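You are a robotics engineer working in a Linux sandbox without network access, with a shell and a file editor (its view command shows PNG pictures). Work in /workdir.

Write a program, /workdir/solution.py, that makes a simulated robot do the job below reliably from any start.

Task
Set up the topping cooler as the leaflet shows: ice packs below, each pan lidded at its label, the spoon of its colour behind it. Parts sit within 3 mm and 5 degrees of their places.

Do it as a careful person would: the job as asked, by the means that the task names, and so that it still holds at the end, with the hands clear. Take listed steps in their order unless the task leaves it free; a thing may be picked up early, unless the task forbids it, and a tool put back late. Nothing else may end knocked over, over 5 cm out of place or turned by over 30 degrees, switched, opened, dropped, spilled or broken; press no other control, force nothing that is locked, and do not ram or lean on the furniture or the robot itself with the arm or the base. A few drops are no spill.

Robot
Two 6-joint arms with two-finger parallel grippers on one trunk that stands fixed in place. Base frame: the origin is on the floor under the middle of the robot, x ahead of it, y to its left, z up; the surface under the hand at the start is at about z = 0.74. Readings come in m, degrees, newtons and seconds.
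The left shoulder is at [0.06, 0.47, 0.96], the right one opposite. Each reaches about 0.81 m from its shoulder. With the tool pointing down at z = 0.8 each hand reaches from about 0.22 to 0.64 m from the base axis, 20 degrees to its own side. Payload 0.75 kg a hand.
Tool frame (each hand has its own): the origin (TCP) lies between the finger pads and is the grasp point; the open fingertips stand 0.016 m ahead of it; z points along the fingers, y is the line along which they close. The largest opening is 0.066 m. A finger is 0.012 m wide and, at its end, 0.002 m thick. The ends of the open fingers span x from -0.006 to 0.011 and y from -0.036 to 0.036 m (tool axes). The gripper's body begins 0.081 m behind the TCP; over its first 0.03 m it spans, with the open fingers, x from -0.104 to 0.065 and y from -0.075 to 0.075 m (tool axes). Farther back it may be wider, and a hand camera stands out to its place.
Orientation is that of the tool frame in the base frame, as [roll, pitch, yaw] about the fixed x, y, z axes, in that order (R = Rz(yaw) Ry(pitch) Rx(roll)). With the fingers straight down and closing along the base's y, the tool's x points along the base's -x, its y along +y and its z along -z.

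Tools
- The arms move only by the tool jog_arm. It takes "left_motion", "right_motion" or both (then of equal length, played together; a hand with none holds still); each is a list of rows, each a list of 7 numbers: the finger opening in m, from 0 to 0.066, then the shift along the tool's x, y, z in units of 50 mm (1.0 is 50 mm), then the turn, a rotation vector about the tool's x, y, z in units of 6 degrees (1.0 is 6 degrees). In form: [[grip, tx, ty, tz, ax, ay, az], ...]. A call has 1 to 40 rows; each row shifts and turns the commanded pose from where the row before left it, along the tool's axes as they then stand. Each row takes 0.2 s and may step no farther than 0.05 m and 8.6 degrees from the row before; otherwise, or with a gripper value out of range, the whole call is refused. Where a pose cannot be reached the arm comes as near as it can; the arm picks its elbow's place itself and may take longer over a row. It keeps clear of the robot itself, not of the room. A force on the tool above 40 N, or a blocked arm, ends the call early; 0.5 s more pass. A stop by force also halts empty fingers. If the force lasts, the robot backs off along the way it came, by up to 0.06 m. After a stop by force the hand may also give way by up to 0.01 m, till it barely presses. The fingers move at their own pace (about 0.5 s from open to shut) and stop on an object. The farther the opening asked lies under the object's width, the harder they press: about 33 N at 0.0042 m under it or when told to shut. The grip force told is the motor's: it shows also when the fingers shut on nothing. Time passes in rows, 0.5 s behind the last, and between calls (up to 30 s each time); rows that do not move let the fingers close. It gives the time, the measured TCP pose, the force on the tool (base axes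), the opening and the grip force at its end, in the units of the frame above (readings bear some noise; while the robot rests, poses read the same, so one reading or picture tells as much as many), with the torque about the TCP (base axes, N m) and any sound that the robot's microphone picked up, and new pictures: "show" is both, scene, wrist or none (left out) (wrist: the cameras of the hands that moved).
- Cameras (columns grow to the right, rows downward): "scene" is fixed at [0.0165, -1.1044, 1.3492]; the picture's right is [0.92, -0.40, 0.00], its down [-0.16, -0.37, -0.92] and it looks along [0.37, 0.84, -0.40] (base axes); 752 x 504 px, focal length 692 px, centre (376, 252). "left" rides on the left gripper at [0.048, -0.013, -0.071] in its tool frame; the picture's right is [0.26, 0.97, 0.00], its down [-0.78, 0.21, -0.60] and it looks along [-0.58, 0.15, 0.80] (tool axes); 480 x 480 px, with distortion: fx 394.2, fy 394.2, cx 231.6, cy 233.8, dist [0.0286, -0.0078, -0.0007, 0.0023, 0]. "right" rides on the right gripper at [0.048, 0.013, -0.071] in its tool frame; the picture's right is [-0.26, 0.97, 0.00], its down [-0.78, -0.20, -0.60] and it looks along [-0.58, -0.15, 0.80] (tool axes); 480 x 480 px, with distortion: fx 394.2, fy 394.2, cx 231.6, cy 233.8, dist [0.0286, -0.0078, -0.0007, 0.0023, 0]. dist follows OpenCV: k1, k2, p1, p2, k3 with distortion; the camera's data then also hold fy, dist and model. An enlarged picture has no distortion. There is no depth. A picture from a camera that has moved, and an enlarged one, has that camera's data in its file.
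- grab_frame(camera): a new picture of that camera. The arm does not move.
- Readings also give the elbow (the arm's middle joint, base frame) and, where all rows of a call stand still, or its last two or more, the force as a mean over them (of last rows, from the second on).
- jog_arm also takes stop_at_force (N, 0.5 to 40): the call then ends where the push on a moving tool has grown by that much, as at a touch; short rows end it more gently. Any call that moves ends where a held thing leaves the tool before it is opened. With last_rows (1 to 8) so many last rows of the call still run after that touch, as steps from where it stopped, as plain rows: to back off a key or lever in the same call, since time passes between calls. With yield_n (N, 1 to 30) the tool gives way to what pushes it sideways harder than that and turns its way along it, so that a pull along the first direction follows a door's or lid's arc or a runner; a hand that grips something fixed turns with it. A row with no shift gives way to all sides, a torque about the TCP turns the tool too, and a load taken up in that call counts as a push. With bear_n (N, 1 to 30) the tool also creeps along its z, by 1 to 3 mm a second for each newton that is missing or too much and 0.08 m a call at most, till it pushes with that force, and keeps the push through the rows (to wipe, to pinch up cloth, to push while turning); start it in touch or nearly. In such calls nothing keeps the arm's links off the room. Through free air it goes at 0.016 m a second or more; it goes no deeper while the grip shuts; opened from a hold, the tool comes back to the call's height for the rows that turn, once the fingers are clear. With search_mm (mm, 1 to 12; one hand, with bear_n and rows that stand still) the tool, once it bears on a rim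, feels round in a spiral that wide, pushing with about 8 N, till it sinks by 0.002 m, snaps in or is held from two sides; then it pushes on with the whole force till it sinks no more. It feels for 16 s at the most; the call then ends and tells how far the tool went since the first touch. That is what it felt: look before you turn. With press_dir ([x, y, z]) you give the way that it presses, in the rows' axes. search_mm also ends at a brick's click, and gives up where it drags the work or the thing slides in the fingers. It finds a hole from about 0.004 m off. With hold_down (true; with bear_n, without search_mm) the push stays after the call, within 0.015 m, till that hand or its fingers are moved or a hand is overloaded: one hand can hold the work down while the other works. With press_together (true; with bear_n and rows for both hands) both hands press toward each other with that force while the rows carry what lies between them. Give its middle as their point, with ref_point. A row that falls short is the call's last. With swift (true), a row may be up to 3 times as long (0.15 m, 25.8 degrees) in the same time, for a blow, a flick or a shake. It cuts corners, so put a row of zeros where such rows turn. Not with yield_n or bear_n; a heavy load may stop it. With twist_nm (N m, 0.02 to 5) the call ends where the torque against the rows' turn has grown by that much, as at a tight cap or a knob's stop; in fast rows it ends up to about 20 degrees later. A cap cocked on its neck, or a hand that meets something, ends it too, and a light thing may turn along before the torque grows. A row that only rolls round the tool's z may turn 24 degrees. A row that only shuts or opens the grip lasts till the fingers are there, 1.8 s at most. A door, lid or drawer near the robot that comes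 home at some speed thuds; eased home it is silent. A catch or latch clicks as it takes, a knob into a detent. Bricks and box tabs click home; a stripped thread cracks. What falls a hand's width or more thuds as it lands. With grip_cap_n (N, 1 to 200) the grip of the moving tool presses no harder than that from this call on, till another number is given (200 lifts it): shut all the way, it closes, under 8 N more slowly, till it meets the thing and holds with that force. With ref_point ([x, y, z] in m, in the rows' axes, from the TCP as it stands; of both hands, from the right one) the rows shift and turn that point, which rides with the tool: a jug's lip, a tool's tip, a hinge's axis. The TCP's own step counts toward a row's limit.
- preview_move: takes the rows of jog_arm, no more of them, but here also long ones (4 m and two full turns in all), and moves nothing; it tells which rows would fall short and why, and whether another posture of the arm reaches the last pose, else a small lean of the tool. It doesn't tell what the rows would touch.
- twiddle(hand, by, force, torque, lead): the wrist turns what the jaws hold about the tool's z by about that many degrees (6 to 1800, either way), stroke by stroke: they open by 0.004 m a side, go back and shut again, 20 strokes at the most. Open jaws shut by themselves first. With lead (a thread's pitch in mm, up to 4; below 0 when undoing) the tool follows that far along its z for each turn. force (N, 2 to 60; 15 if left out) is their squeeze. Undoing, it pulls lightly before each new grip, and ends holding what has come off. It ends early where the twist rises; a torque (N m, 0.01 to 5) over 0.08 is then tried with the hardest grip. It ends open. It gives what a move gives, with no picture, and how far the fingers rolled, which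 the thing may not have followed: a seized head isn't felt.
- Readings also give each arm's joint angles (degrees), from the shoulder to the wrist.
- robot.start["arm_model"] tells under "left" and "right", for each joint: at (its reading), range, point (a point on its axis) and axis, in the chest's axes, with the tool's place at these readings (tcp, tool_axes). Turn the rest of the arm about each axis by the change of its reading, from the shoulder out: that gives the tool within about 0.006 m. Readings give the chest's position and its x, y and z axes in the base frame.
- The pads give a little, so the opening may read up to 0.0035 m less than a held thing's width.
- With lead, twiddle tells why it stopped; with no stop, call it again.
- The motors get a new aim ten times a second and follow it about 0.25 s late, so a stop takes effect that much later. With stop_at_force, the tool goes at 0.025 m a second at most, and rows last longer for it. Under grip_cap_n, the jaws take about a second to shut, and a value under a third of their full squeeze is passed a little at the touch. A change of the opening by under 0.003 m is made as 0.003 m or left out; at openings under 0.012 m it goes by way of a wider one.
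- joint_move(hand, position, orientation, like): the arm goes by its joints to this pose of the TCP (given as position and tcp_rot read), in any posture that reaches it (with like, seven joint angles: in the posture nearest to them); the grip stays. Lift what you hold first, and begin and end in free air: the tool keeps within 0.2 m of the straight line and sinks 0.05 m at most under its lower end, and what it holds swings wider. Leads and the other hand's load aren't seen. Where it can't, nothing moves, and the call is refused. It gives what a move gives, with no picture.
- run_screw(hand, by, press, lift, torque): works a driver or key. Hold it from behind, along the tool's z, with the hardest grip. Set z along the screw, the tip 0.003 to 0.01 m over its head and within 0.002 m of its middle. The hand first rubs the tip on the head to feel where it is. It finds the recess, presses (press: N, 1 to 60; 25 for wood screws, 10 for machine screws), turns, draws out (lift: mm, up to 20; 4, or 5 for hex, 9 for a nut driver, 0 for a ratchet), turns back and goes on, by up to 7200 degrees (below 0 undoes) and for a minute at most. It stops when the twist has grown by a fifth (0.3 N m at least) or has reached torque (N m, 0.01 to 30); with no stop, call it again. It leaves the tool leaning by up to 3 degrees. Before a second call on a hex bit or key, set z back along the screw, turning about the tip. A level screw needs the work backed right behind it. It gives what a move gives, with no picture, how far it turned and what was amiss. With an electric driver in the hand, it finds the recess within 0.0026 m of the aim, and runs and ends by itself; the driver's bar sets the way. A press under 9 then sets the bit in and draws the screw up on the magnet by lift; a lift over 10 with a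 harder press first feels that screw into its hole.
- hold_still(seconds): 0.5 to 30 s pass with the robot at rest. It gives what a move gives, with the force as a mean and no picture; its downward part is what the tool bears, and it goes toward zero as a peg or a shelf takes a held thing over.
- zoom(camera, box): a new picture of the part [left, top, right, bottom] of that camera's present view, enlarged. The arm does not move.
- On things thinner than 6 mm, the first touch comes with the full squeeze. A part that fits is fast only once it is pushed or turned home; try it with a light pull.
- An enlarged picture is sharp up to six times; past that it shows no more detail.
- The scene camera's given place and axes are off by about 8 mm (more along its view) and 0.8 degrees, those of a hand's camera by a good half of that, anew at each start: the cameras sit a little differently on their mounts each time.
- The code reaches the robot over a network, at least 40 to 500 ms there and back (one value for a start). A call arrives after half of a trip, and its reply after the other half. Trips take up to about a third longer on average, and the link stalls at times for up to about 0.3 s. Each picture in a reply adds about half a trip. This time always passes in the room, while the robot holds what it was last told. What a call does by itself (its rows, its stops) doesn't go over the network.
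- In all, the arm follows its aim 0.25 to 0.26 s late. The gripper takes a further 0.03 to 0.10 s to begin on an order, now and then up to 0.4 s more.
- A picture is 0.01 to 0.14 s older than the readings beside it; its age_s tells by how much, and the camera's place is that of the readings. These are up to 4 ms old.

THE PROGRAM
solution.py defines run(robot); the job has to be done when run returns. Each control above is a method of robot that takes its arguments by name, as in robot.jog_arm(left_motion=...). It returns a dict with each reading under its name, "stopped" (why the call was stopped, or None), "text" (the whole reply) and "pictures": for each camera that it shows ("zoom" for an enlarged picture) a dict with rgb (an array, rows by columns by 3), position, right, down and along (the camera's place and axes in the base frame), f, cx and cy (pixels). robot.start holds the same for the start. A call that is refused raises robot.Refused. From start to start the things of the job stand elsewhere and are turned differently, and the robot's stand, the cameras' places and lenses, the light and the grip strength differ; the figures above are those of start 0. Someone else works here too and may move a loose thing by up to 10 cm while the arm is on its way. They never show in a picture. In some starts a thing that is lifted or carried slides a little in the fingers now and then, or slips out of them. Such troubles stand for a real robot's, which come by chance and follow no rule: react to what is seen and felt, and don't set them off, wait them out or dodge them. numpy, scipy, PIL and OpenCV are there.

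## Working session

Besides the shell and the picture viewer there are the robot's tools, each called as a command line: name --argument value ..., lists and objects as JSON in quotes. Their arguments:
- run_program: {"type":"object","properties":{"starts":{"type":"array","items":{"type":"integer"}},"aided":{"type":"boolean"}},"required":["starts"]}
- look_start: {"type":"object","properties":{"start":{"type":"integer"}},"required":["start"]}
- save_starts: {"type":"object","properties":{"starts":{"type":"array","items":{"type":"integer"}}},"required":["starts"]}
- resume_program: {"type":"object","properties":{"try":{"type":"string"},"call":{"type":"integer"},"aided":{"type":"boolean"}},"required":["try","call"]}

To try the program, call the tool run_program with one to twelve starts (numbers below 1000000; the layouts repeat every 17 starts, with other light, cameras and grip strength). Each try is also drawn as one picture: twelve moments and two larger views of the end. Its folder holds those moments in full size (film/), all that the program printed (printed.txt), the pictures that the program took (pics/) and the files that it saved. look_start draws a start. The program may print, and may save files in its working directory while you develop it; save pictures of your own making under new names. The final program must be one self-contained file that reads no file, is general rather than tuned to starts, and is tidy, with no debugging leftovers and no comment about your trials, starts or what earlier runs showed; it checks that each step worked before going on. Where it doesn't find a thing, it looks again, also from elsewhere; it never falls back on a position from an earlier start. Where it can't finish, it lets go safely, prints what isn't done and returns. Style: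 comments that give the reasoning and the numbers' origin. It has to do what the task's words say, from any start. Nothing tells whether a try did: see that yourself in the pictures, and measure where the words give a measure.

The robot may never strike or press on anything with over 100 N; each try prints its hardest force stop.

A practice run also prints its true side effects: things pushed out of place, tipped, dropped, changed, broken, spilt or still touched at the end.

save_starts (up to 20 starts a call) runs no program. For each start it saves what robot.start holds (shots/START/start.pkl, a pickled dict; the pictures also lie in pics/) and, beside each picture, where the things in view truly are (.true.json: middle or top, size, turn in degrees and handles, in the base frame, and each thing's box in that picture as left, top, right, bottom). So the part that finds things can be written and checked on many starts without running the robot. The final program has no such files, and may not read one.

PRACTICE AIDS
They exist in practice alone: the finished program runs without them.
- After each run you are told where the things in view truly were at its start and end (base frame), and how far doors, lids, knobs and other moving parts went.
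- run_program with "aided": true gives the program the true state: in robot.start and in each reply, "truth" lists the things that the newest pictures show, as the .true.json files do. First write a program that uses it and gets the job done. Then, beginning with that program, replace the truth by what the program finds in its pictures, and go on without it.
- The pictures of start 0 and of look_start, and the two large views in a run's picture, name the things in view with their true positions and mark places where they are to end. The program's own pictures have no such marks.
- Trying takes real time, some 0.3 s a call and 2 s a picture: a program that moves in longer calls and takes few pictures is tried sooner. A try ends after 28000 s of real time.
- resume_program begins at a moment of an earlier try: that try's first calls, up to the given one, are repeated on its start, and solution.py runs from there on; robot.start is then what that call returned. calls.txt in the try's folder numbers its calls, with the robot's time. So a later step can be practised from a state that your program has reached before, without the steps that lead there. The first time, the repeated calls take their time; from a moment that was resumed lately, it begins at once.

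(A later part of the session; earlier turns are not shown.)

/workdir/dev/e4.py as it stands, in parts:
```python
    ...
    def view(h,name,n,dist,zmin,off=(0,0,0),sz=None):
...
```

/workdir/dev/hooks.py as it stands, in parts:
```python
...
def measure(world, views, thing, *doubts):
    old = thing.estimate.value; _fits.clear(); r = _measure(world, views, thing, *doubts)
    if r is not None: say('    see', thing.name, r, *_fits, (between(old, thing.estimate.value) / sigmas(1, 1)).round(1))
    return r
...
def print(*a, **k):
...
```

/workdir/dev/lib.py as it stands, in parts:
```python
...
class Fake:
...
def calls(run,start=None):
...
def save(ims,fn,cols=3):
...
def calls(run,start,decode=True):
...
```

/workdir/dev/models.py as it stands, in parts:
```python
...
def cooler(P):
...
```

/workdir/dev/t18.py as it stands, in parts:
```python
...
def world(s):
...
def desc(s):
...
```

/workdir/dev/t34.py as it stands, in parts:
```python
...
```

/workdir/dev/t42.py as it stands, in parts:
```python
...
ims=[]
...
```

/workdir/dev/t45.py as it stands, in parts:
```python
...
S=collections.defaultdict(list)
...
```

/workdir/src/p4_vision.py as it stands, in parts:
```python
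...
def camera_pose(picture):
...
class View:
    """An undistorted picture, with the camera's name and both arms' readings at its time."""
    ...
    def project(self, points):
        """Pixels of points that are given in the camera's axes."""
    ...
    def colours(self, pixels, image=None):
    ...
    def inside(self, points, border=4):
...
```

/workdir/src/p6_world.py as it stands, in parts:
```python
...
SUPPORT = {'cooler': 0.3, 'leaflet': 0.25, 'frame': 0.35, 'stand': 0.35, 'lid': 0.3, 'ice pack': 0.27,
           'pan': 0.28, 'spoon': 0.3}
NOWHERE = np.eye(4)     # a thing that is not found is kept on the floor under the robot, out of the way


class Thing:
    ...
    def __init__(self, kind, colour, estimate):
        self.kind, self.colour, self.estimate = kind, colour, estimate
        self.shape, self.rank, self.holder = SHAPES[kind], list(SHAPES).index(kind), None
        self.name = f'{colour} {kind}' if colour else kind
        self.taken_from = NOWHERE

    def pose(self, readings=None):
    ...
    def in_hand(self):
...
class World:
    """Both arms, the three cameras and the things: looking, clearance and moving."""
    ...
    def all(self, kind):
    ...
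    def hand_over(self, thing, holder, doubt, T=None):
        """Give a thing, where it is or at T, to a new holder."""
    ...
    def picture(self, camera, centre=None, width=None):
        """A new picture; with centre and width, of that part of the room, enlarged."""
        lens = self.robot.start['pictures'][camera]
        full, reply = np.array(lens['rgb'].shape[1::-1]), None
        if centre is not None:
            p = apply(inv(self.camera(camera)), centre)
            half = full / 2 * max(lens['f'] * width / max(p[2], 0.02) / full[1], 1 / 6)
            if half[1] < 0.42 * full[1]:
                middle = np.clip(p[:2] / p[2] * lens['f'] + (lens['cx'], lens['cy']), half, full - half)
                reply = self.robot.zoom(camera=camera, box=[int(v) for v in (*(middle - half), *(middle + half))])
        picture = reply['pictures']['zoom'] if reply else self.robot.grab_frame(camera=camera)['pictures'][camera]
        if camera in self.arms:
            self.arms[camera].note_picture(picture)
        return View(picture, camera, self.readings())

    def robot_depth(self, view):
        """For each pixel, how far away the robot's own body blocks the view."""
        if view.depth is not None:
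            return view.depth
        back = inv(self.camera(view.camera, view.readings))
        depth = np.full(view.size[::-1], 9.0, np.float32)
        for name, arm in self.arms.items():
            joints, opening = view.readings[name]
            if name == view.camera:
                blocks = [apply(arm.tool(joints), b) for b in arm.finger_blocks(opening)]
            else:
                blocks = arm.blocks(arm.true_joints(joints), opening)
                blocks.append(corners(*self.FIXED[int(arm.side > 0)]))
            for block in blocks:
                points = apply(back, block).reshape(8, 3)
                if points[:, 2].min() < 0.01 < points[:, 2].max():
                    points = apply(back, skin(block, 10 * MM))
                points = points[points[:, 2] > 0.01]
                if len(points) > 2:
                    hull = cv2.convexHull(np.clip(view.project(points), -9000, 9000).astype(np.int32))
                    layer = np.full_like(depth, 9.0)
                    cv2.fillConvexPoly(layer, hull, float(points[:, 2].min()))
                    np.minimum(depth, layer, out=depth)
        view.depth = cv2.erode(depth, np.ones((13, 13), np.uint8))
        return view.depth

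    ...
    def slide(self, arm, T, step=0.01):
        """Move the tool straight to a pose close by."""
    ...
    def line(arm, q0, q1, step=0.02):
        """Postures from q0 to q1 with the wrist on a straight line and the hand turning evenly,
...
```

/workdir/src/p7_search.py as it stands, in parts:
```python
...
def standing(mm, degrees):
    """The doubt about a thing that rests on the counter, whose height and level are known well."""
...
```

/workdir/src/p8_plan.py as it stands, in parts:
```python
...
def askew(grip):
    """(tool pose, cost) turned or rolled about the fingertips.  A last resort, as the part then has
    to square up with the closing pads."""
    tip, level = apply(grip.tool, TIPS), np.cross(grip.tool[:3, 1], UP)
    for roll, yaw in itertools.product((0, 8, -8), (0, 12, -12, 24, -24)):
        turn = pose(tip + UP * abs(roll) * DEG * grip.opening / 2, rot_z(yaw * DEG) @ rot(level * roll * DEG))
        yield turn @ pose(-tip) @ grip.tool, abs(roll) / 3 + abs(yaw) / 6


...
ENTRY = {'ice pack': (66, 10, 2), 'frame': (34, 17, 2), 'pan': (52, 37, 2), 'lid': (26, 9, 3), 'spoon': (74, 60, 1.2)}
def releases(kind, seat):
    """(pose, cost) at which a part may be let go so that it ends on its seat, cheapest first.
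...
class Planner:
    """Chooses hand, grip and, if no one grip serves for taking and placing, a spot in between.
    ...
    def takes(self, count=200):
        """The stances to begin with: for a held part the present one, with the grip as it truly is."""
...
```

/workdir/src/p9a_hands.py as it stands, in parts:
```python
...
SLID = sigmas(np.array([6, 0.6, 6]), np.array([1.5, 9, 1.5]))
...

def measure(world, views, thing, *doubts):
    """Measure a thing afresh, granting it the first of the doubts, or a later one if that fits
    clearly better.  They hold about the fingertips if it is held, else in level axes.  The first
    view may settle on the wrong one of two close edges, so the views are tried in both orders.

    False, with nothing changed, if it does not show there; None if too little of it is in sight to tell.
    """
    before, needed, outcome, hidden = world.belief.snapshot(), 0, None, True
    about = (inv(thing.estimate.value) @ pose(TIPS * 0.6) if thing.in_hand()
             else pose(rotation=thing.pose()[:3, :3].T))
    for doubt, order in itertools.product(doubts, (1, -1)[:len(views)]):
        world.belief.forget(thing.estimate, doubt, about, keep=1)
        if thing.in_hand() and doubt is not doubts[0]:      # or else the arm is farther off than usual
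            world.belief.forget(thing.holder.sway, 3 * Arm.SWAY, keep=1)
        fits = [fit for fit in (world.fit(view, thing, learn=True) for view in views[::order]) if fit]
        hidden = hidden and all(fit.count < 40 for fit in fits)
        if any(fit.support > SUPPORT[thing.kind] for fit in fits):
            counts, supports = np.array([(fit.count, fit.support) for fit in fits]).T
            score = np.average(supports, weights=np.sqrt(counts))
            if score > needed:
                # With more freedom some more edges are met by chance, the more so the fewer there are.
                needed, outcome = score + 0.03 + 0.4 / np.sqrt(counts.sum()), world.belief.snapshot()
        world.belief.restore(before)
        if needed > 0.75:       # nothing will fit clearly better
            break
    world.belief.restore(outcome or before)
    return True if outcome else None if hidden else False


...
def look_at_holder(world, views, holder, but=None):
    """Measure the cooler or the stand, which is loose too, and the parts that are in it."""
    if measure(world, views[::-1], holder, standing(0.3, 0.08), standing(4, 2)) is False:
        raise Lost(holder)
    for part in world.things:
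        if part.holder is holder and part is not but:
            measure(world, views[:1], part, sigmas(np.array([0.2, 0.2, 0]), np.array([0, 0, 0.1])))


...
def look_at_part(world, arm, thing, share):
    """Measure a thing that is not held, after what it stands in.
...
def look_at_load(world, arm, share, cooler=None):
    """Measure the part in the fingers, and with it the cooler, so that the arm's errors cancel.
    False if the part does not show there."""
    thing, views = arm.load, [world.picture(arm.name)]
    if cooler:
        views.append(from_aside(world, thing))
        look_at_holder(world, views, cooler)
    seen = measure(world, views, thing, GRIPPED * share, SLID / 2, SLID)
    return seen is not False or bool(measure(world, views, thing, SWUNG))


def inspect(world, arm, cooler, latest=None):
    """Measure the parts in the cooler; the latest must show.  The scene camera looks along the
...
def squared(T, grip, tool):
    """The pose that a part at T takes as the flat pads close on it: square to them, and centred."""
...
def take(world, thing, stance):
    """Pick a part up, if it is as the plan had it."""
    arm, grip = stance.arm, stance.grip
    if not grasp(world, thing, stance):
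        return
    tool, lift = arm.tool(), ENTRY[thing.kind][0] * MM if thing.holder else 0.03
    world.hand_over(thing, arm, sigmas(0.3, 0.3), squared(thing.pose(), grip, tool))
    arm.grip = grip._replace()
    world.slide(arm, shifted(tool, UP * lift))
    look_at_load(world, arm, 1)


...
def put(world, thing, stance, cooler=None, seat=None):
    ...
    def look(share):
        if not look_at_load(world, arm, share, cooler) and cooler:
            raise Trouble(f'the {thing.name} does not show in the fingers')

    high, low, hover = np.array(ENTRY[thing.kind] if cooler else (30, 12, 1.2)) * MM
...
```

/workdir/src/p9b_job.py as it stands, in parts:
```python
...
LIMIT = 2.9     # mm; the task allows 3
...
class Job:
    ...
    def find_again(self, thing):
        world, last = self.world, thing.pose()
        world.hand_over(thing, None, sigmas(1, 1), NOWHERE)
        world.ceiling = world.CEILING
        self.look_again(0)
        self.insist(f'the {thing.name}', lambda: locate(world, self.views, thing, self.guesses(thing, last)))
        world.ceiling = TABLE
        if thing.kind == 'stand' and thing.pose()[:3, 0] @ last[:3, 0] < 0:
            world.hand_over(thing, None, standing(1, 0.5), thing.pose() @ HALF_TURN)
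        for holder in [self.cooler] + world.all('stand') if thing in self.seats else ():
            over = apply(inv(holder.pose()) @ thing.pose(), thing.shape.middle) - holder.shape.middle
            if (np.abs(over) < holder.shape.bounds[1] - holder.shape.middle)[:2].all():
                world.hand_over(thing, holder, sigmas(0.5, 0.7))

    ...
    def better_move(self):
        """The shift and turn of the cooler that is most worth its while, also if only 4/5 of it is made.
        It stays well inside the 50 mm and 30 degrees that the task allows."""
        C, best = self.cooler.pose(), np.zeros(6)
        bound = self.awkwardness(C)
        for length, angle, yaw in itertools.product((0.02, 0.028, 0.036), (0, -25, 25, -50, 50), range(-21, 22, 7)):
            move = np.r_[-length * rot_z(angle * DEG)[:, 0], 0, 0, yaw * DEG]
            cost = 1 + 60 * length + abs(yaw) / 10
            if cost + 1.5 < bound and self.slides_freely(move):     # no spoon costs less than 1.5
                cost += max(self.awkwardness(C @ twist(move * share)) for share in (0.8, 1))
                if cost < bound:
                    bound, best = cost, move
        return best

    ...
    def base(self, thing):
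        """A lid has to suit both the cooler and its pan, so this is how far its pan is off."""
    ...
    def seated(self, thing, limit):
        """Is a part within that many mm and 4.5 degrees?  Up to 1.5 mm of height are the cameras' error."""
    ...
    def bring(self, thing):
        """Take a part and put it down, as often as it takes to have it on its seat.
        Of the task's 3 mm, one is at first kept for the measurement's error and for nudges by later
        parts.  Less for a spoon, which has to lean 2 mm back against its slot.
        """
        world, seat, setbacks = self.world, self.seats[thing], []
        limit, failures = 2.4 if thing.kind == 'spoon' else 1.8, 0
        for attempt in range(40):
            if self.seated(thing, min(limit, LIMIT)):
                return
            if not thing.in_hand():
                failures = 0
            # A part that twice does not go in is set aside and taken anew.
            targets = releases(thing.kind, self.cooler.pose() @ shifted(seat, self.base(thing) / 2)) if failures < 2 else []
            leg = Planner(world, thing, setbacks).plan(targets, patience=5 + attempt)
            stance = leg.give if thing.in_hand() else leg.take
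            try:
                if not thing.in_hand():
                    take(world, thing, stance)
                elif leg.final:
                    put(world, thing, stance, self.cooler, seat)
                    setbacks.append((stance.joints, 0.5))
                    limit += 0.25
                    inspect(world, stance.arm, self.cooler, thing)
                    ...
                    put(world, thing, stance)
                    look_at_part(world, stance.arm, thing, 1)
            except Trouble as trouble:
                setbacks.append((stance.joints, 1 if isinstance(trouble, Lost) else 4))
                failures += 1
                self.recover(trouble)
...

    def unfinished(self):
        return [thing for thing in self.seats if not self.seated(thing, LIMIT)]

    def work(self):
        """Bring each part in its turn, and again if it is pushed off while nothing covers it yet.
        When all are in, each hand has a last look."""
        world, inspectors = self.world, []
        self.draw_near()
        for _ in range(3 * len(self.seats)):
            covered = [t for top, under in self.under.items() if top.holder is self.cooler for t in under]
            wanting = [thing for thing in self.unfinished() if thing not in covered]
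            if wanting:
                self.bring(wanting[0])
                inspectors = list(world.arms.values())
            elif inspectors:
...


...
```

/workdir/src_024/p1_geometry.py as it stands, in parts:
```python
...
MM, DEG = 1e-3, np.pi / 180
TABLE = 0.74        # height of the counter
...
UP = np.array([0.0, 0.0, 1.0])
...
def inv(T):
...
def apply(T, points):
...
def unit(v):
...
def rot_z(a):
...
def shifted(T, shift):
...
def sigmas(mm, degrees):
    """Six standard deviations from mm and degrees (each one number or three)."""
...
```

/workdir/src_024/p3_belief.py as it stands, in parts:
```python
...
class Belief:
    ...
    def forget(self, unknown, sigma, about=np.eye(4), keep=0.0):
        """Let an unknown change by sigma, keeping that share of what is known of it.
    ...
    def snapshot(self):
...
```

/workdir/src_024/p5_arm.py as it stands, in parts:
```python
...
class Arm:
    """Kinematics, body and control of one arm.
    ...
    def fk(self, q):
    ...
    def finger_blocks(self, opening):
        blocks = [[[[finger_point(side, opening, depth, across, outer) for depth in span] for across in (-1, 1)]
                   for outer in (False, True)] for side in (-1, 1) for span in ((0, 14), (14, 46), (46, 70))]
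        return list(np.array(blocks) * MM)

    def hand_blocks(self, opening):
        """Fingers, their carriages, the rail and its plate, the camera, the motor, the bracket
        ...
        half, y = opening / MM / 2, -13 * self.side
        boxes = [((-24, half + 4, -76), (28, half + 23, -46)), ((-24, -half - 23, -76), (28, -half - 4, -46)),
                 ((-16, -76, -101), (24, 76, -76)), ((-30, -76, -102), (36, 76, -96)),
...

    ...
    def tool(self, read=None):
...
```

View /workdir/dev/m0.png

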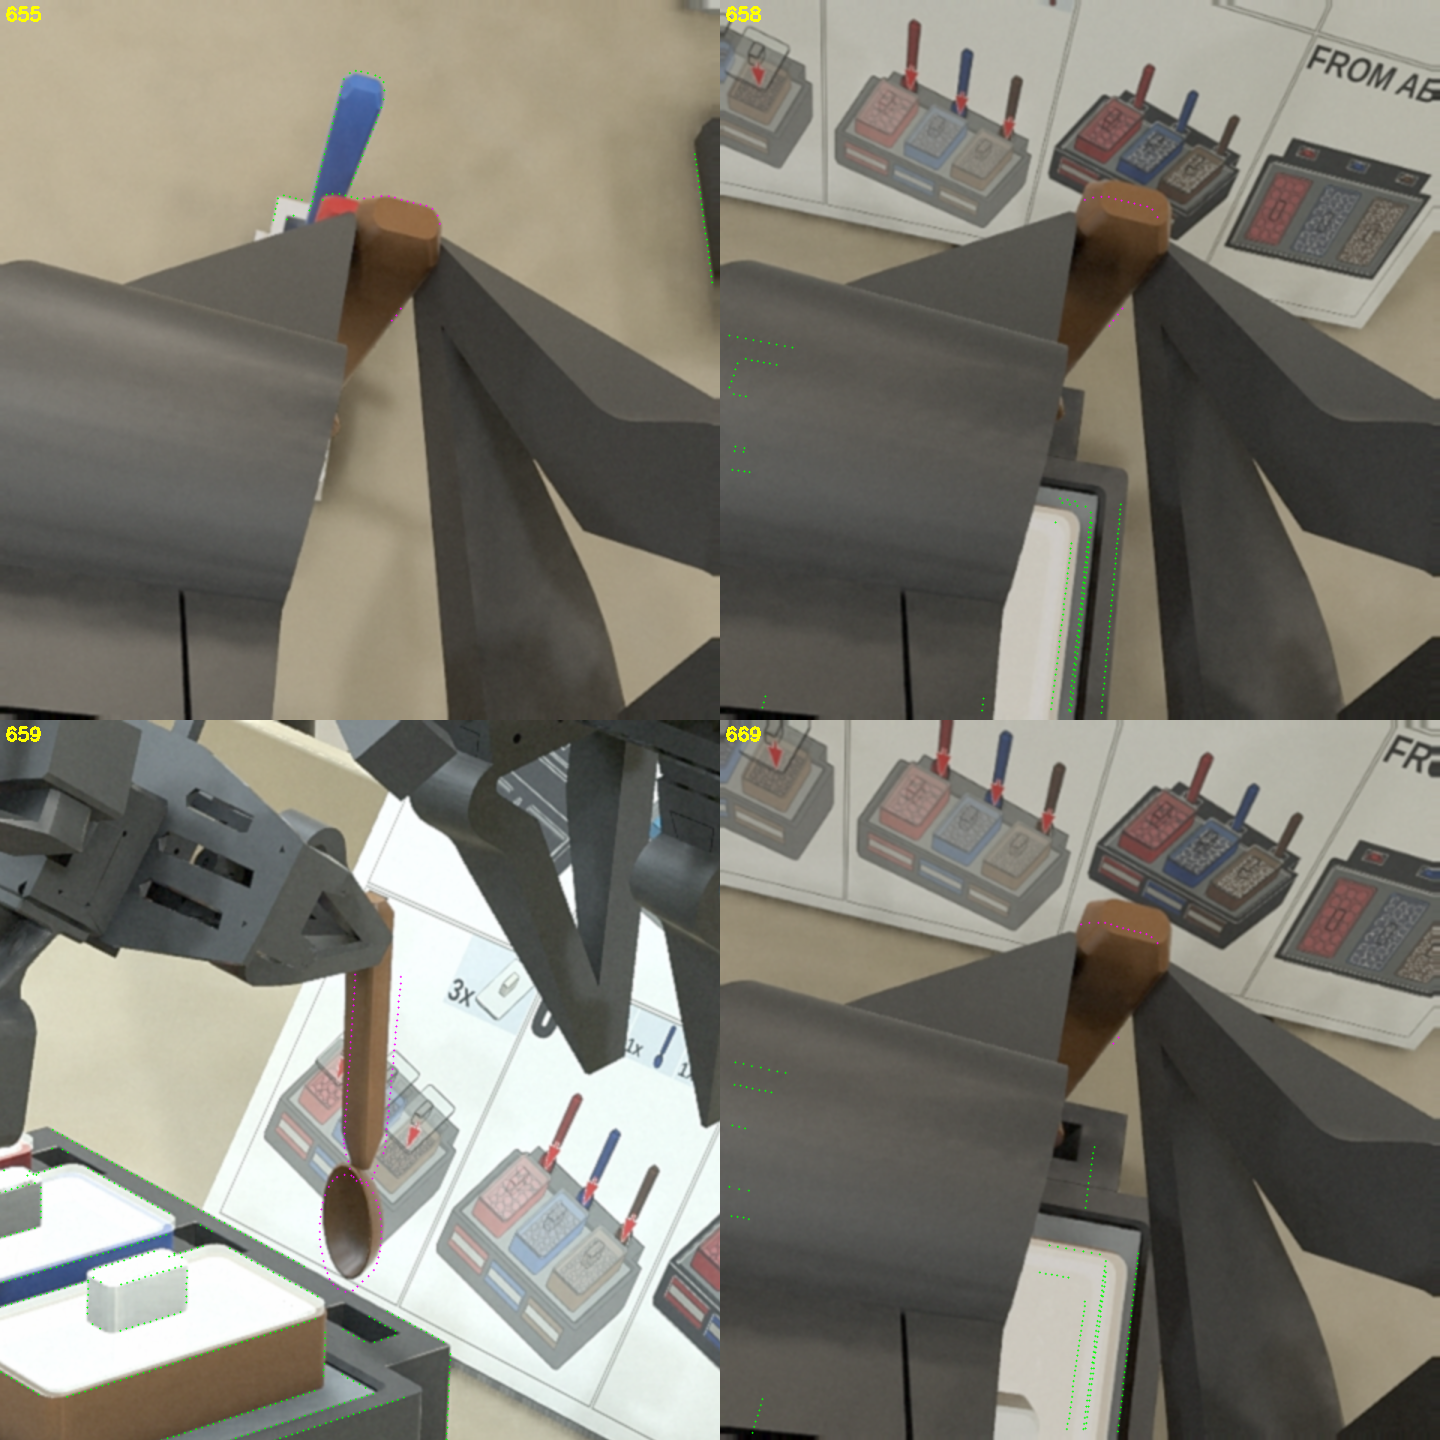

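```bash
cd /workdir && python - <<'E'
p='src/p5_arm.py';s=open(p).read()
s=s.replace("""        boxes = [((-24, half + 4, -76), (28, half + 23, -46)), ((-24, -half - 23, -76), (28, -half - 4, -46)),""","""        boxes = [((-24, half + 9, -76), (28, half + 24, -46)), ((-24, -half - 24, -76), (28, -half - 9, -46)),""")
open(p,'w').write(s)
p='src/p6_world.py';s=open(p).read()
s=s.replace("""            if name == view.camera:
                blocks = [apply(arm.tool(joints), b) for b in arm.finger_blocks(opening)]
""","""            if name == view.camera:     # the rest lies behind it
                blocks = [apply(arm.tool(joints), b) for b in arm.hand_blocks(opening)[:8]]
""")
open(p,'w').write(s)
E
cd dev; sed -i 's/for run,s in \[.*\]:/for run,s in [(23,0),(23,1),(25,7),(24,3),(24,5),(24,6),(25,13),(24,10)]:/' t42.py; python t42.py; python t34.py 4 5 12 15 1 2>&1 | cut -c1-90
```

```text
layout 4 yaw [-24, -18, -12, -6, 0, 6, 12, 18, 24]
[-20.  -0.]   1.8    1.6    1.5    1.6    2.2    3.7    4.9   10.9*  35.9*
[-27.  13.]   1.6    1.6    1.5    1.5    1.6    2.0*   3.6*   4.7*  10.7*
[-30.  -0.]   1.8    1.6    1.5    1.5    1.8    2.7*   4.1*   8.1*  35.5*
[-27. -13.]   1.7    1.5    1.5    1.8    2.7    4.0    8.0*  36.0*  35.9 
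[-27.  32.]   1.6*   1.5*   1.5*   1.5*   1.5*   1.5*   1.9*   2.9*   4.5*
[-38.  18.]   1.5    1.5    1.5    1.5    1.5    1.6*   2.1*   3.7*   5.0*
[-42.  -0.]   1.6    1.6    1.5    1.5    1.6*   2.0*   3.6*   4.8*  10.6*
[-38. -18.]   1.7    1.5    1.5    1.7    2.3    3.8*   6.1*  11.2*  35.7 
layout 5 yaw [-24, -18, -12, -6, 0, 6, 12, 18, 24]
[-20.  -0.]   1.8    1.6    1.5    1.6    2.2    3.7    4.9   10.9   35.9 
[-27.  13.]   1.6    1.6    1.5    1.5    1.6    2.0    3.6    4.7   10.7 
[-30.  -0.]   1.8    1.6    1.5    1.5    1.8    2.7    4.1    8.1*  35.5*
[-27. -13.]   1.7    1.5    1.5    1.8    2.7    4.0*   8.0*  36.0*  35.9*
[-27.  32.]   1.6    1.5    1.5    1.5*   1.5*   1.5*   1.9    2.9    4.6 
[-38.  18.]   1.5    1.5    1.5*   1.5*   1.5    1.6    2.1    3.7    5.0 
[-42.  -0.]   1.6    1.6    1.5    1.5    1.6    2.0    3.6    4.8*  10.6*
[-38. -18.]   1.7*   1.5    1.5    1.7    2.3*   3.8*   6.1*  11.2*  35.7*
layout 12 yaw [-24, -18, -12, -6, 0, 6, 12, 18, 24]
[-20.  -0.]   1.8    1.6    1.5    1.6    2.2*   3.7*   4.9*  10.9*  35.9*
[-27.  13.]   1.6*   1.6    1.5    1.5*   1.6*   2.0*   3.6*   4.7*  10.7*
[-30.  -0.]   1.8    1.6    1.5    1.5*   1.8*   2.7*   4.1*   8.1*  35.5*
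[-27. -13.]   1.7    1.5    1.5    1.8*   2.7*   4.0*   8.0*  36.0*  35.9 
[-27.  32.]   1.6*   1.5*   1.5*   1.5*   1.5*   1.5*   1.9*   2.9*   4.6*
[-38.  18.]   1.5*   1.5*   1.5*   1.5*   1.5*   1.6*   2.1*   3.7*   5.0*
[-42.  -0.]   1.6    1.6    1.5*   1.5*   1.6*   2.0*   3.6*   4.8*  10.6*
[-38. -18.]   1.7    1.5    1.5*   1.7*   2.3*   3.8*   6.1*  11.2*  35.7 
layout 15 yaw [-24, -18, -12, -6, 0, 6, 12, 18, 24]
[-20.  -0.]   1.8*   1.6*   1.5    1.6    2.2    3.7    4.9   10.9   35.9 
[-27.  13.]   1.6*   1.6*   1.5*   1.5*   1.6    2.0    3.6    4.7   10.7*
[-30.  -0.]   1.8*   1.6    1.5    1.5    1.8    2.7    4.1    8.1   35.5 
[-27. -13.]   1.7    1.5    1.5    1.8    2.7    4.0    8.0*  36.0*  35.9*
[-27.  32.]   1.6*   1.5*   1.5*   1.5*   1.5*   1.5*   1.9*   2.9*   4.6*
[-38.  18.]   1.5*   1.5*   1.5*   1.5*   1.5*   1.6*   2.1*   3.7*   5.0*
[-42.  -0.]   1.6*   1.6    1.5    1.5    1.6    2.0    3.6    4.8   10.6 
[-38. -18.]   1.7    1.5    1.5    1.7    2.3*   3.8*   6.1*  11.2*  35.7*
layout 1 yaw [-24, -18, -12, -6, 0, 6, 12, 18, 24]
[-20.  -0.]   5.0   10.5    4.8    3.9    3.1    2.4    2.1*   2.4*   3.1*
[-27.  13.]   3.7*   4.0    4.7    4.3    3.7*   2.9*   2.3*   2.0*   1.8 
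[-30.  -0.]   4.3    4.9    4.1    3.5    2.3*   1.9*   1.7*   2.0*   2.4*
[-27. -13.]   7.8*   4.3*   3.1*   2.3*   2.1*   2.2*   2.5*   3.1*   3.3*
[-27.  32.]   2.6*   3.4*   3.5*   3.9*   4.7*   4.2*   3.7*   3.4*   3.0*
[-38.  18.]   3.1*   3.5*   3.7    4.1    3.6*   2.6*   2.1*   1.8*   1.7*
[-42.  -0.]   3.7    4.1    3.1    2.3*   1.8*   1.6*   1.5*   1.6*   1.9*
[-38. -18.]   4.2*   2.6*   2.0*   1.9*   1.9*   2.0*   2.3*   2.8*   2.1*
```

View /workdir/dev/m0.png

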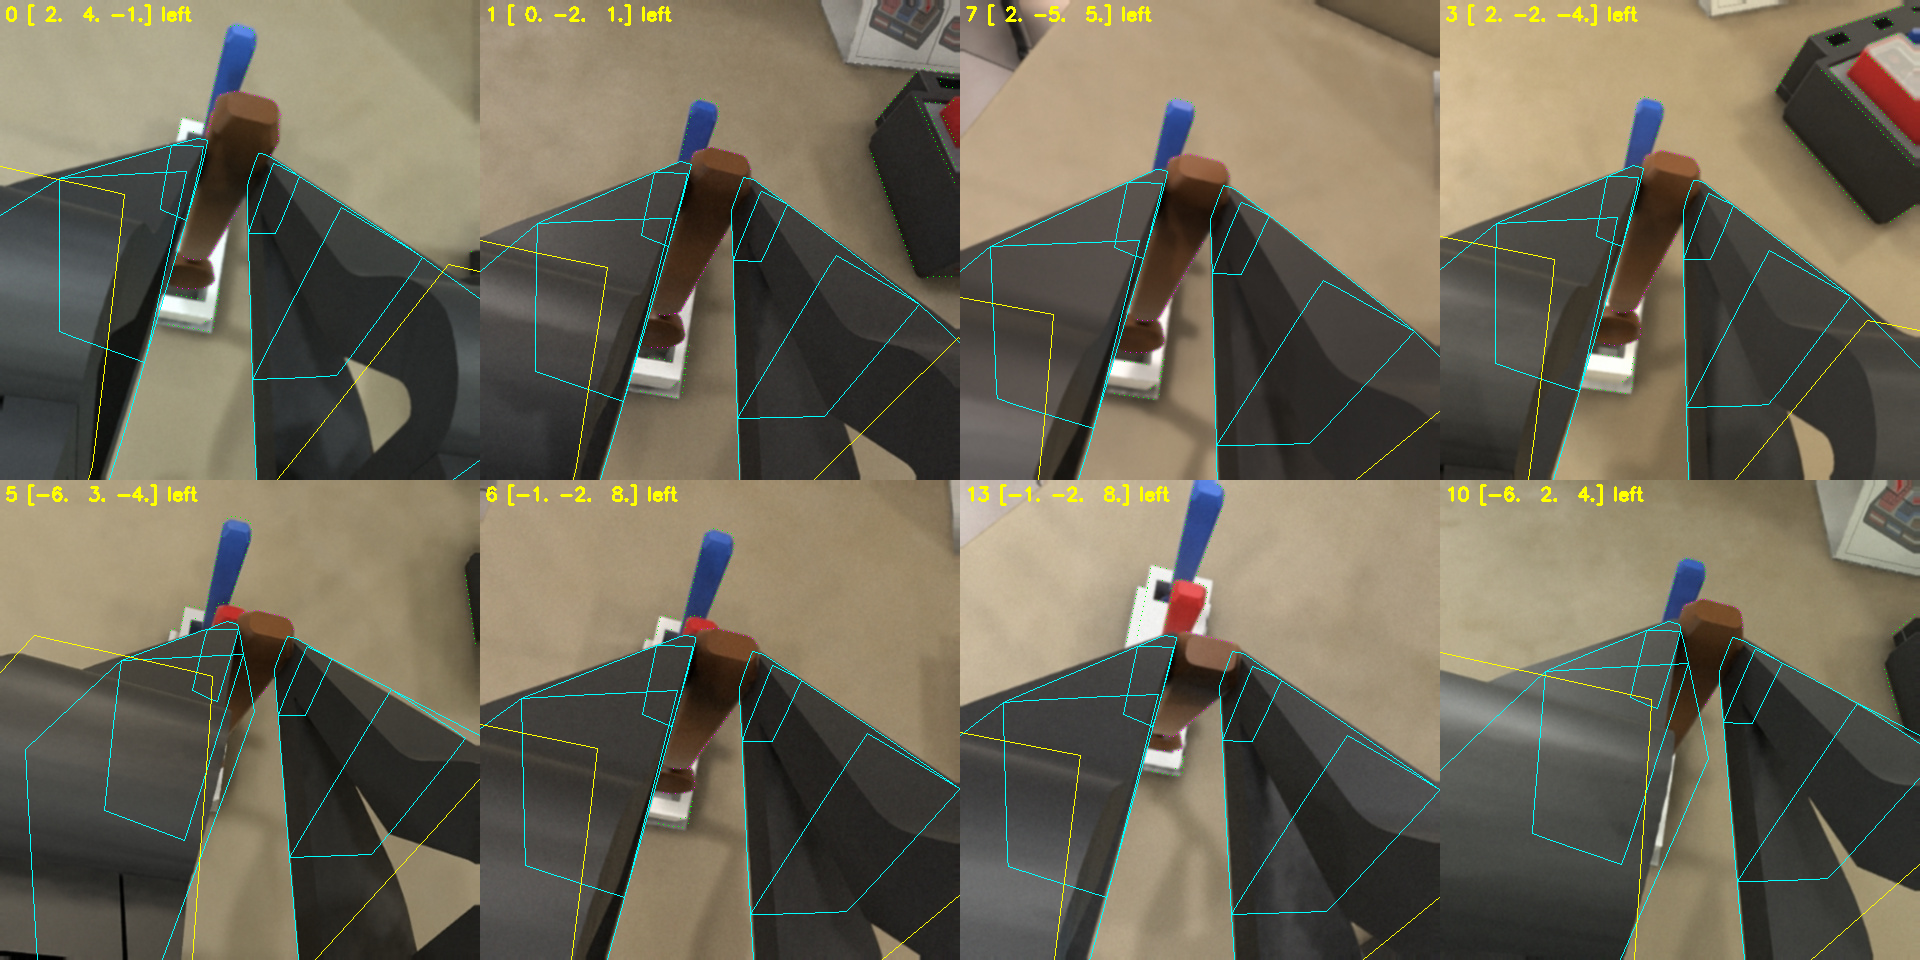

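```bash
cd /workdir/dev && cat >> t45.py <<'E'
if len(sys.argv)>2:
  for k in [('lid','held'),('lid','stand'),('lid','insp'),('pan','held'),('pack','held'),('pack','insp'),('frame','stand'),('spoon','stand'),('spoon','insp')]:
    D=collections.defaultdict(list)
    for s,n,d,p in S[k]: D[int(d.split('t')[-1])].append(s)
    print('PER',*k,*[f'{d}:{np.percentile(v,20):.2f}' for d,v in sorted(D.items())])
E
python t45.py '02[3456]' x | grep PER; cat t18.py | head -50
```

```text
PER lid held 0:0.66 1:0.67 2:0.69 3:0.67 4:0.68 5:0.66 6:0.60 7:0.62 8:0.69 9:0.64 10:0.71 11:0.62 12:0.64 13:0.67
PER lid stand 0:0.69 1:0.64 2:0.66 3:0.65 4:0.65 5:0.62 6:0.58 7:0.54 8:0.67 9:0.64 10:0.70 11:0.67 12:0.70 13:0.66
PER lid insp 0:0.65 1:0.71 2:0.74 3:0.74 4:0.72 5:0.73 6:0.67 7:0.69 8:0.73 9:0.69 10:0.73 11:0.69 12:0.71 13:0.64
PER pan held 0:0.75 1:0.70 2:0.73 3:0.73 4:0.75 5:0.72 6:0.74 7:0.71 8:0.74 9:0.72 10:0.71 11:0.71 12:0.74 13:0.74
PER pack held 0:0.59 1:0.46 2:0.60 3:0.48 4:0.61 5:0.62 6:0.56 7:0.56 8:0.61 9:0.48 10:0.54 11:0.49 12:0.58 13:0.54
PER pack insp 0:0.63 1:0.59 2:0.64 3:0.51 4:0.64 5:0.50 6:0.63 7:0.68 8:0.51 9:0.46 10:0.52 11:0.57 12:0.62 13:0.63
PER frame stand 0:0.47 1:0.58 2:0.66 3:0.71 4:0.63 5:0.63 6:0.58 7:0.63 8:0.71 9:0.59 10:0.58 11:0.63 12:0.66 13:0.64
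PER spoon stand 0:0.77 1:0.69 2:0.81 3:0.48 4:0.77 5:0.71 6:0.67 7:0.66 8:0.74 9:0.72 10:0.67 11:0.70 12:0.81 13:0.83
PER spoon insp 0:0.86 1:0.84 2:0.82 3:0.78 4:0.84 5:0.78 6:0.83 7:0.75 8:0.86 9:0.83 10:0.78 11:0.76 12:0.70 13:0.85
from lib import *
import lib
lib.log=lambda *a:0
def world(s):
    W=World(Fake(shot(s)));W.ceiling=TABLE;L=layout(s)
    if not any(k=='stand' for k,_,_ in L):
        T=[T for k,c,T in L if (k,c)==('spoon','red')][0];y=np.arctan2(T[1,0],T[0,0]);L.append(('stand',None,on_table(T[0,3],T[1,3],y)@pose((0.0017,0,0))))
    for k,c,T in L: W.add(k,c,T,sigmas(1,1))
    c=[t for t in W.things if t.kind=='cooler'][0];W.add('leaflet',None,on_table(c.pose()[0,3]+.275,c.pose()[1,3]-.1,0),sigmas(1,1))
    for a in W.arms.values(): a.joints=a.ik(pose((0.30,0.44*a.side,1.17),lean(0,10*DEG)),1)
    return W,c
def desc(s):
    T=s.arm.fk(s.joints);return f"c={s.cost:.1f} tilt={np.arccos(-T[2,2])/DEG:.0f}{'F' if T[2,0]>0 else ''} q={(s.joints/DEG).round().astype(int)}"
if __name__=='__main__':
  for s in map(int,sys.argv[1:]):
    W,c=world(s);C=c.pose();P=lambda x,y,z,yaw=0:C@pose(np.array([x,y,z])*MM,rot_z(yaw*DEG))
    get=lambda k,col=None:[t for t in W.things if t.kind==k and t.colour==col]
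    Y=dict(red=79,blue=0,brown=-79)
    ice=sorted(get('ice pack'),key=lambda t:t.pose()[0,3]);lids=sorted(get('lid'),key=lambda t:t.pose()[0,3])
    jobs=[(ice[0],P(-14,-58,12,90)),(ice[1],P(-14,58,12,90)),(get('frame')[0],P(-14,0,58,90))]+[(get('pan',k)[0],P(-14,y,36)) for k,y in Y.items()]+[(t,P(-14,y,90)) for t,y in zip(lids,Y.values())]+[(get('spoon',k)[0],P(76,Y[k],16)) for k in('brown','red','blue')]
    J=Job.__new__(Job);J.world=W;J.cooler=c;J.seats={t:inv(C)@T for t,T in jobs};t0=time.time();w0=J.awkwardness(C)
    def drag(world,thing,stance,move): print('== drag',move[:2,3],round(yaw_of(move)/DEG),stance.arm.name,desc(stance));thing.estimate.value=thing.pose()@move
    lib.drag=drag;lib.grasp=lambda *a:True;lib.inspect=lambda *a:0;J.draw_near();jobs=[(t,c.pose()@T) for t,T in J.seats.items()]
    print('== layout',s,C[:2,3],round(w0,1),round(J.awkwardness(c.pose()),1),f'{time.time()-t0:.0f}s')
    def look_from(arm,qs):
        r=W.route(arm,qs[0]);cam=inv(c.pose())@arm.fk(qs[0])@arm.mount.value
        print('   down',arm.name,bool(r),cam[:3,3],round(cam[0,1],2),(qs[0]/DEG).round(),round(strain(arm,qs[0]),1));return [1] if r else []
    W.look_from=look_from
    for arm in W.arms.values(): look_down(W,arm,c)
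    if os.environ.get('ONLY'): continue
    for t,T in jobs:
        tg=releases(t.kind,T)
        out=[]
        for n in range(4):
            t0=time.time()
            try:
                leg=Planner(W,t,[]).plan(tg,5+2*n);a=leg.take;arm=a.arm;W.home=lambda a:0
                other=W.other(arm);other.joints=other.ik(pose((0.30,0.44*other.side,1.15),lean(0,10*DEG)),1);arm.opening=a.grip.opening
                r1=W.route(arm,arm.ik(shifted(arm.fk(a.joints),UP*LOOK),np.sign(a.joints[4])))
                arm.joints=a.joints;arm.opening=a.grip.width;W.hand_over(t,arm,sigmas(1,1),squared(t.pose(),a.grip,arm.tool()));arm.grip=a.grip._replace()
                arm.joints=arm.ik(shifted(arm.fk(a.joints),UP*(.074 if t.kind=='spoon' and n==0 else .03)),np.sign(a.joints[4]))
                t1=time.time();leg2=Planner(W,t,[]).plan(tg,6+2*n);b=leg2.give;fin=leg2.final;t2=time.time()
                q=arm.ik(shifted(arm.fk(b.joints),UP*(ENTRY[t.kind][0]*MM if fin else .03)),np.sign(b.joints[4]));r2=W.route(arm,q);t3=time.time()
                arm.joints=arm.ik(shifted(arm.fk(b.joints),UP*LOOK),np.sign(b.joints[4]));W.hand_over(t,None,sigmas(1,1),b.thing)
                if arm.joints is None: arm.joints=q;out.append('NORISE')
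            except Trouble as e: out.append(f'FAIL {e}');break
            out.append(f"{arm.name[0]}{'' if r1 else ' NOWAY1'}{'' if r2 else ' NOWAY2'}{'' if leg.final==fin else ' CHANGED'} {leg.cost:.0f}/{leg2.cost:.0f}{'B' if min(a.joints[4],b.joints[4])<0 else ''} {'seat' if fin else b.thing[:2,3].round(2)} {t1-t0:.0f}+{t2-t1:.0f}+{t3-t2:.0f}s")
            if fin: break
        print(f'{t.name:11s}',' | '.join(out),flush=True)
        W.hand_over(t,None,sigmas(1,1),T)
```

```bash
cd /workdir && python - <<'E'
def sub(p,*pairs):
    p='src/'+p;s=open(p).read()
    for a,b in zip(pairs[::2],pairs[1::2]):
        assert s.count(a)==1,(p,a,s.count(a));s=s.replace(a,b)
    open(p,'w').write(s)
sub('p5_arm.py',"((0, 14), (14, 46), (46, 70))","((0, 14), (14, 46), (46, 62))")
sub('p6_world.py',
"""           'pan': 0.28, 'spoon': 0.3}
""","""           'pan': 0.28, 'spoon': 0.3}
# The same over all views from close by.  It is stricter for lids and pans, whose rims are so alike.
PROOF = {'cooler': 0.25, 'frame': 0.38, 'stand': 0.45, 'lid': 0.48, 'ice pack': 0.3, 'pan': 0.45, 'spoon': 0.38}
""",
"        self.taken_from = NOWHERE\n","        self.taken_from, self.proof = NOWHERE, PROOF.get(kind)\n")
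sub('p9a_hands.py',
'''def measure(world, views, thing, *doubts):
    """Measure a thing afresh, granting it the first of the doubts, or a later one if that fits
    clearly better.  They hold about the fingertips if it is held, else in level axes.  The first
    view may settle on the wrong one of two close edges, so the views are tried in both orders.
''','''def measure(world, views, thing, *doubts, limp=None):
    """Measure a thing afresh, granting it the first of the doubts, or a later one if that fits
    clearly better.  They hold about the fingertips if it is held, else in level axes.  With the
    later ones, the arm 'limp' may also be farther off than usual.  The first view may settle on
    the wrong one of two close edges, so the views are tried in both orders.
''',
"world.belief.snapshot(), 0, None, True","world.belief.snapshot(), thing.proof, None, True",
"""        if thing.in_hand() and doubt is not doubts[0]:      # or else the arm is farther off than usual
            world.belief.forget(thing.holder.sway, 3 * Arm.SWAY, keep=1)
""","""        if limp and doubt is not doubts[0]:
            world.belief.forget(limp.sway, 3 * Arm.SWAY, keep=1)
""",
"""    if measure(world, views[::-1], holder, standing(0.3, 0.08), standing(4, 2)) is False:
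""","""    doubts = standing(0.3, 0.08), standing(0.3, 0.08), standing(4, 2)
    if measure(world, views[::-1], holder, *doubts, limp=world.arms[views[0].camera]) is False:
""",
"GRIPPED * share, SLID / 2, SLID)","GRIPPED * share, SLID / 2, SLID, limp=arm)",
"""    tool, lift = arm.tool(), ENTRY[thing.kind][0] * MM if thing.holder else 0.03
    world.hand_over(thing, arm, sigmas(0.3, 0.3), squared(thing.pose(), grip, tool))
    arm.grip = grip._replace()
    world.slide(arm, shifted(tool, UP * lift))
    look_at_load(world, arm, 1)
""","""    T, tool, lift = thing.pose(), arm.tool(), ENTRY[thing.kind][0] * MM if thing.holder else 0.03
    world.hand_over(thing, arm, sigmas(0.3, 0.3), squared(T, grip, tool))
    arm.grip = grip._replace()
    world.slide(arm, shifted(tool, UP * lift))
    if not look_at_load(world, arm, 1):
        thing.estimate.value = inv(tool) @ T        # it may be wedged just as it lay
        look_at_load(world, arm, 1)


def wedged(thing):
    \"\"\"Is a held part more than 8 degrees off square?  The pads then hold it by its corners only.\"\"\"
    return thing.in_hand() and np.abs(thing.estimate.value[1, :2]).max() < np.cos(8 * DEG)
""")
sub('p8_plan.py',
"""    to square up with the closing pads.\"\"\"""","""    to square up with the closing pads, which it does the less readily the wider it is.\"\"\"""",
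"abs(roll) / 3 + abs(yaw) / 6","(abs(roll) / 3 + (yaw / 8) ** 2) * grip.width / 0.014")
sub('p9b_job.py',
"cost = 1 + 60 * length","cost = 0.5 + 60 * length",
"""        world.hand_over(thing, None, sigmas(1, 1), NOWHERE)
""","""        world.hand_over(thing, None, sigmas(1, 1), NOWHERE)
        thing.proof *= 0.96     # it may be the light that is poor
""",
"""            if not thing.in_hand():
                failures = 0
            # A part that twice does not go in is set aside and taken anew.
            targets = releases(thing.kind, self.cooler.pose() @ shifted(seat, self.base(thing) / 2)) if failures < 2 else []
""","""            if not thing.in_hand():
                failures = 0
                if thing.holder is None and self.wanting()[0] is not thing:
                    return      # an earlier part has been knocked off its seat
            # A part that is wedged, or twice does not go in, is set aside and taken anew.
            aside = failures > 1 or wedged(thing)
            targets = [] if aside else releases(thing.kind, self.cooler.pose() @ shifted(seat, self.base(thing) / 2))
""",
"""                    look_at_part(world, stance.arm, thing, 1)
            except""","""                    look_at_part(world, stance.arm, thing, 1)
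                    if failures > 1:
                        inspect(world, stance.arm, self.cooler)
            except""",
"""        return [thing for thing in self.seats if not self.seated(thing, LIMIT)]
""","""        return [thing for thing in self.seats if not self.seated(thing, LIMIT)]

    def wanting(self):
        \"\"\"The parts, in their order, that are off their seats and that nothing covers yet.\"\"\"
        covered = [t for top, under in self.under.items() if top.holder is self.cooler for t in under]
        return [thing for thing in self.unfinished() if thing not in covered or thing.holder is not self.cooler]
""",
"""            covered = [t for top, under in self.under.items() if top.holder is self.cooler for t in under]
            wanting = [thing for thing in self.unfinished() if thing not in covered]
            if wanting:
                self.bring(wanting[0])
""","""            if self.wanting():
                self.bring(self.wanting()[0])
""")
sub('p9a_hands.py',"""        if not look_at_load(world, arm, share, cooler) and cooler:
""","""        if not look_at_load(world, arm, share, cooler) and cooler:
            thing.proof *= 0.98     # it may be the light that is poor
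""")
E
sed -i 's/^def measure(world, views, thing, \*doubts):/def measure(world, views, thing, *doubts, **k):/; s/r = _measure(world, views, thing, \*doubts)/r = _measure(world, views, thing, *doubts, **k)/' dev/hooks.py
cd dev; cat > t49.py <<'E'
from t18 import *
# which lids need askew grips?
for s in range(17):
    W,c=world(s);C=c.pose();P=lambda x,y,z,yaw=0:C@pose(np.array([x,y,z])*MM,rot_z(yaw*DEG))
    for t,y in zip(W.all('pan'),(-79,0,79)): W.hand_over(t,None,sigmas(1,1),P(-14,y,36))
    for t,y in zip(W.all('ice pack'),(-58,58)): W.hand_over(t,None,sigmas(1,1),P(-14,y,12,90))
    for t in sorted(W.all('lid'),key=lambda t:t.pose()[0,3]):
        Pl=Planner(W,t,[]);tk=Pl.takes()
        if not tk: print(s,'NONE');continue
        b=min(tk,key=lambda s:s.cost+s.grip.cost);y=(inv(t.pose())@b.arm.fk(b.joints))[:3,1]
        if np.abs(y).max()<.999: print(s,t.pose()[:2,3],b.grip.width,y.round(2),desc(b))
        W.hand_over(t,None,sigmas(1,1),NOWHERE)
E
python t49.py
```

```text
4 [ 0.64  -0.085] 0.014 [ 0.21 -0.98  0.  ] c=3.0 tilt=40F q=[  39   63   51  -32   33 -131]
12 [ 0.618 -0.069] 0.014 [-0.    0.99 -0.14] c=3.5 tilt=41F q=[  43   62   52  -39   37 -107]
12 [ 0.746 -0.284] 0.014 [ 0.21 -0.98 -0.  ] c=4.8 tilt=50F q=[  25   68   46  -55   39 -101]
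```

```bash
cd /workdir/dev; cat > t50.py <<'E'
from lib import *
ims=[]
G=np.stack(np.meshgrid(np.arange(1.15,-0.1,-.004),np.arange(1.0,-1.0,-.004),[TABLE],indexing='ij'),-1)[:,:,0]
for run,s in [(25,3),(25,5),(25,7),(25,11),(25,12),(25,13),(24,6),(24,8),(24,9),(24,10),(23,0),(23,1)]:
    st,cs=calls(run,s,False);tot=np.zeros((*G.shape[:2],3));cnt=np.zeros(G.shape[:2]);W=World(Fake(st))
    pics=[(c,p) for c,p in st['pictures'].items()]
    for name,kw,r in cs[:45]:
        if r and name=='grab_frame': p=dict(next(iter(r['pictures'].values())));p['rgb']=cv2.imdecode(p['rgb'],-1);pics.append((kw['camera'],p))
    for c,p in pics:
        v=View(p,c,None);back=inv(camera_pose(p));P=apply(back,G);px=v.project(P)
        w=v.inside(P)*(unit(P)@back[:3,2])**8*(1 if c=='scene' else (px[...,1]<130+90*np.abs(px[...,0]-232)/232)|(np.abs(px[...,0]-232)<70))
        tot+=w[...,None]*v.colours(px);cnt+=w
    im=(tot/np.maximum(cnt,1e-12)[...,None]).astype(np.uint8).copy()
    for y in (-.6,0,.6): cv2.line(im,(int((1-y)/.004),0),(int((1-y)/.004),320),(0,255,0),1)
    cv2.line(im,(0,int((1.15-.6)/.004)),(500,int((1.15-.6)/.004)),(0,255,0),1)
    cv2.putText(im,str(s),(5,20),0,.6,(255,255,0),2);ims.append(im)
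save(ims,'m0.png',3)
E
python t50.py
```

```text
(no output)
```

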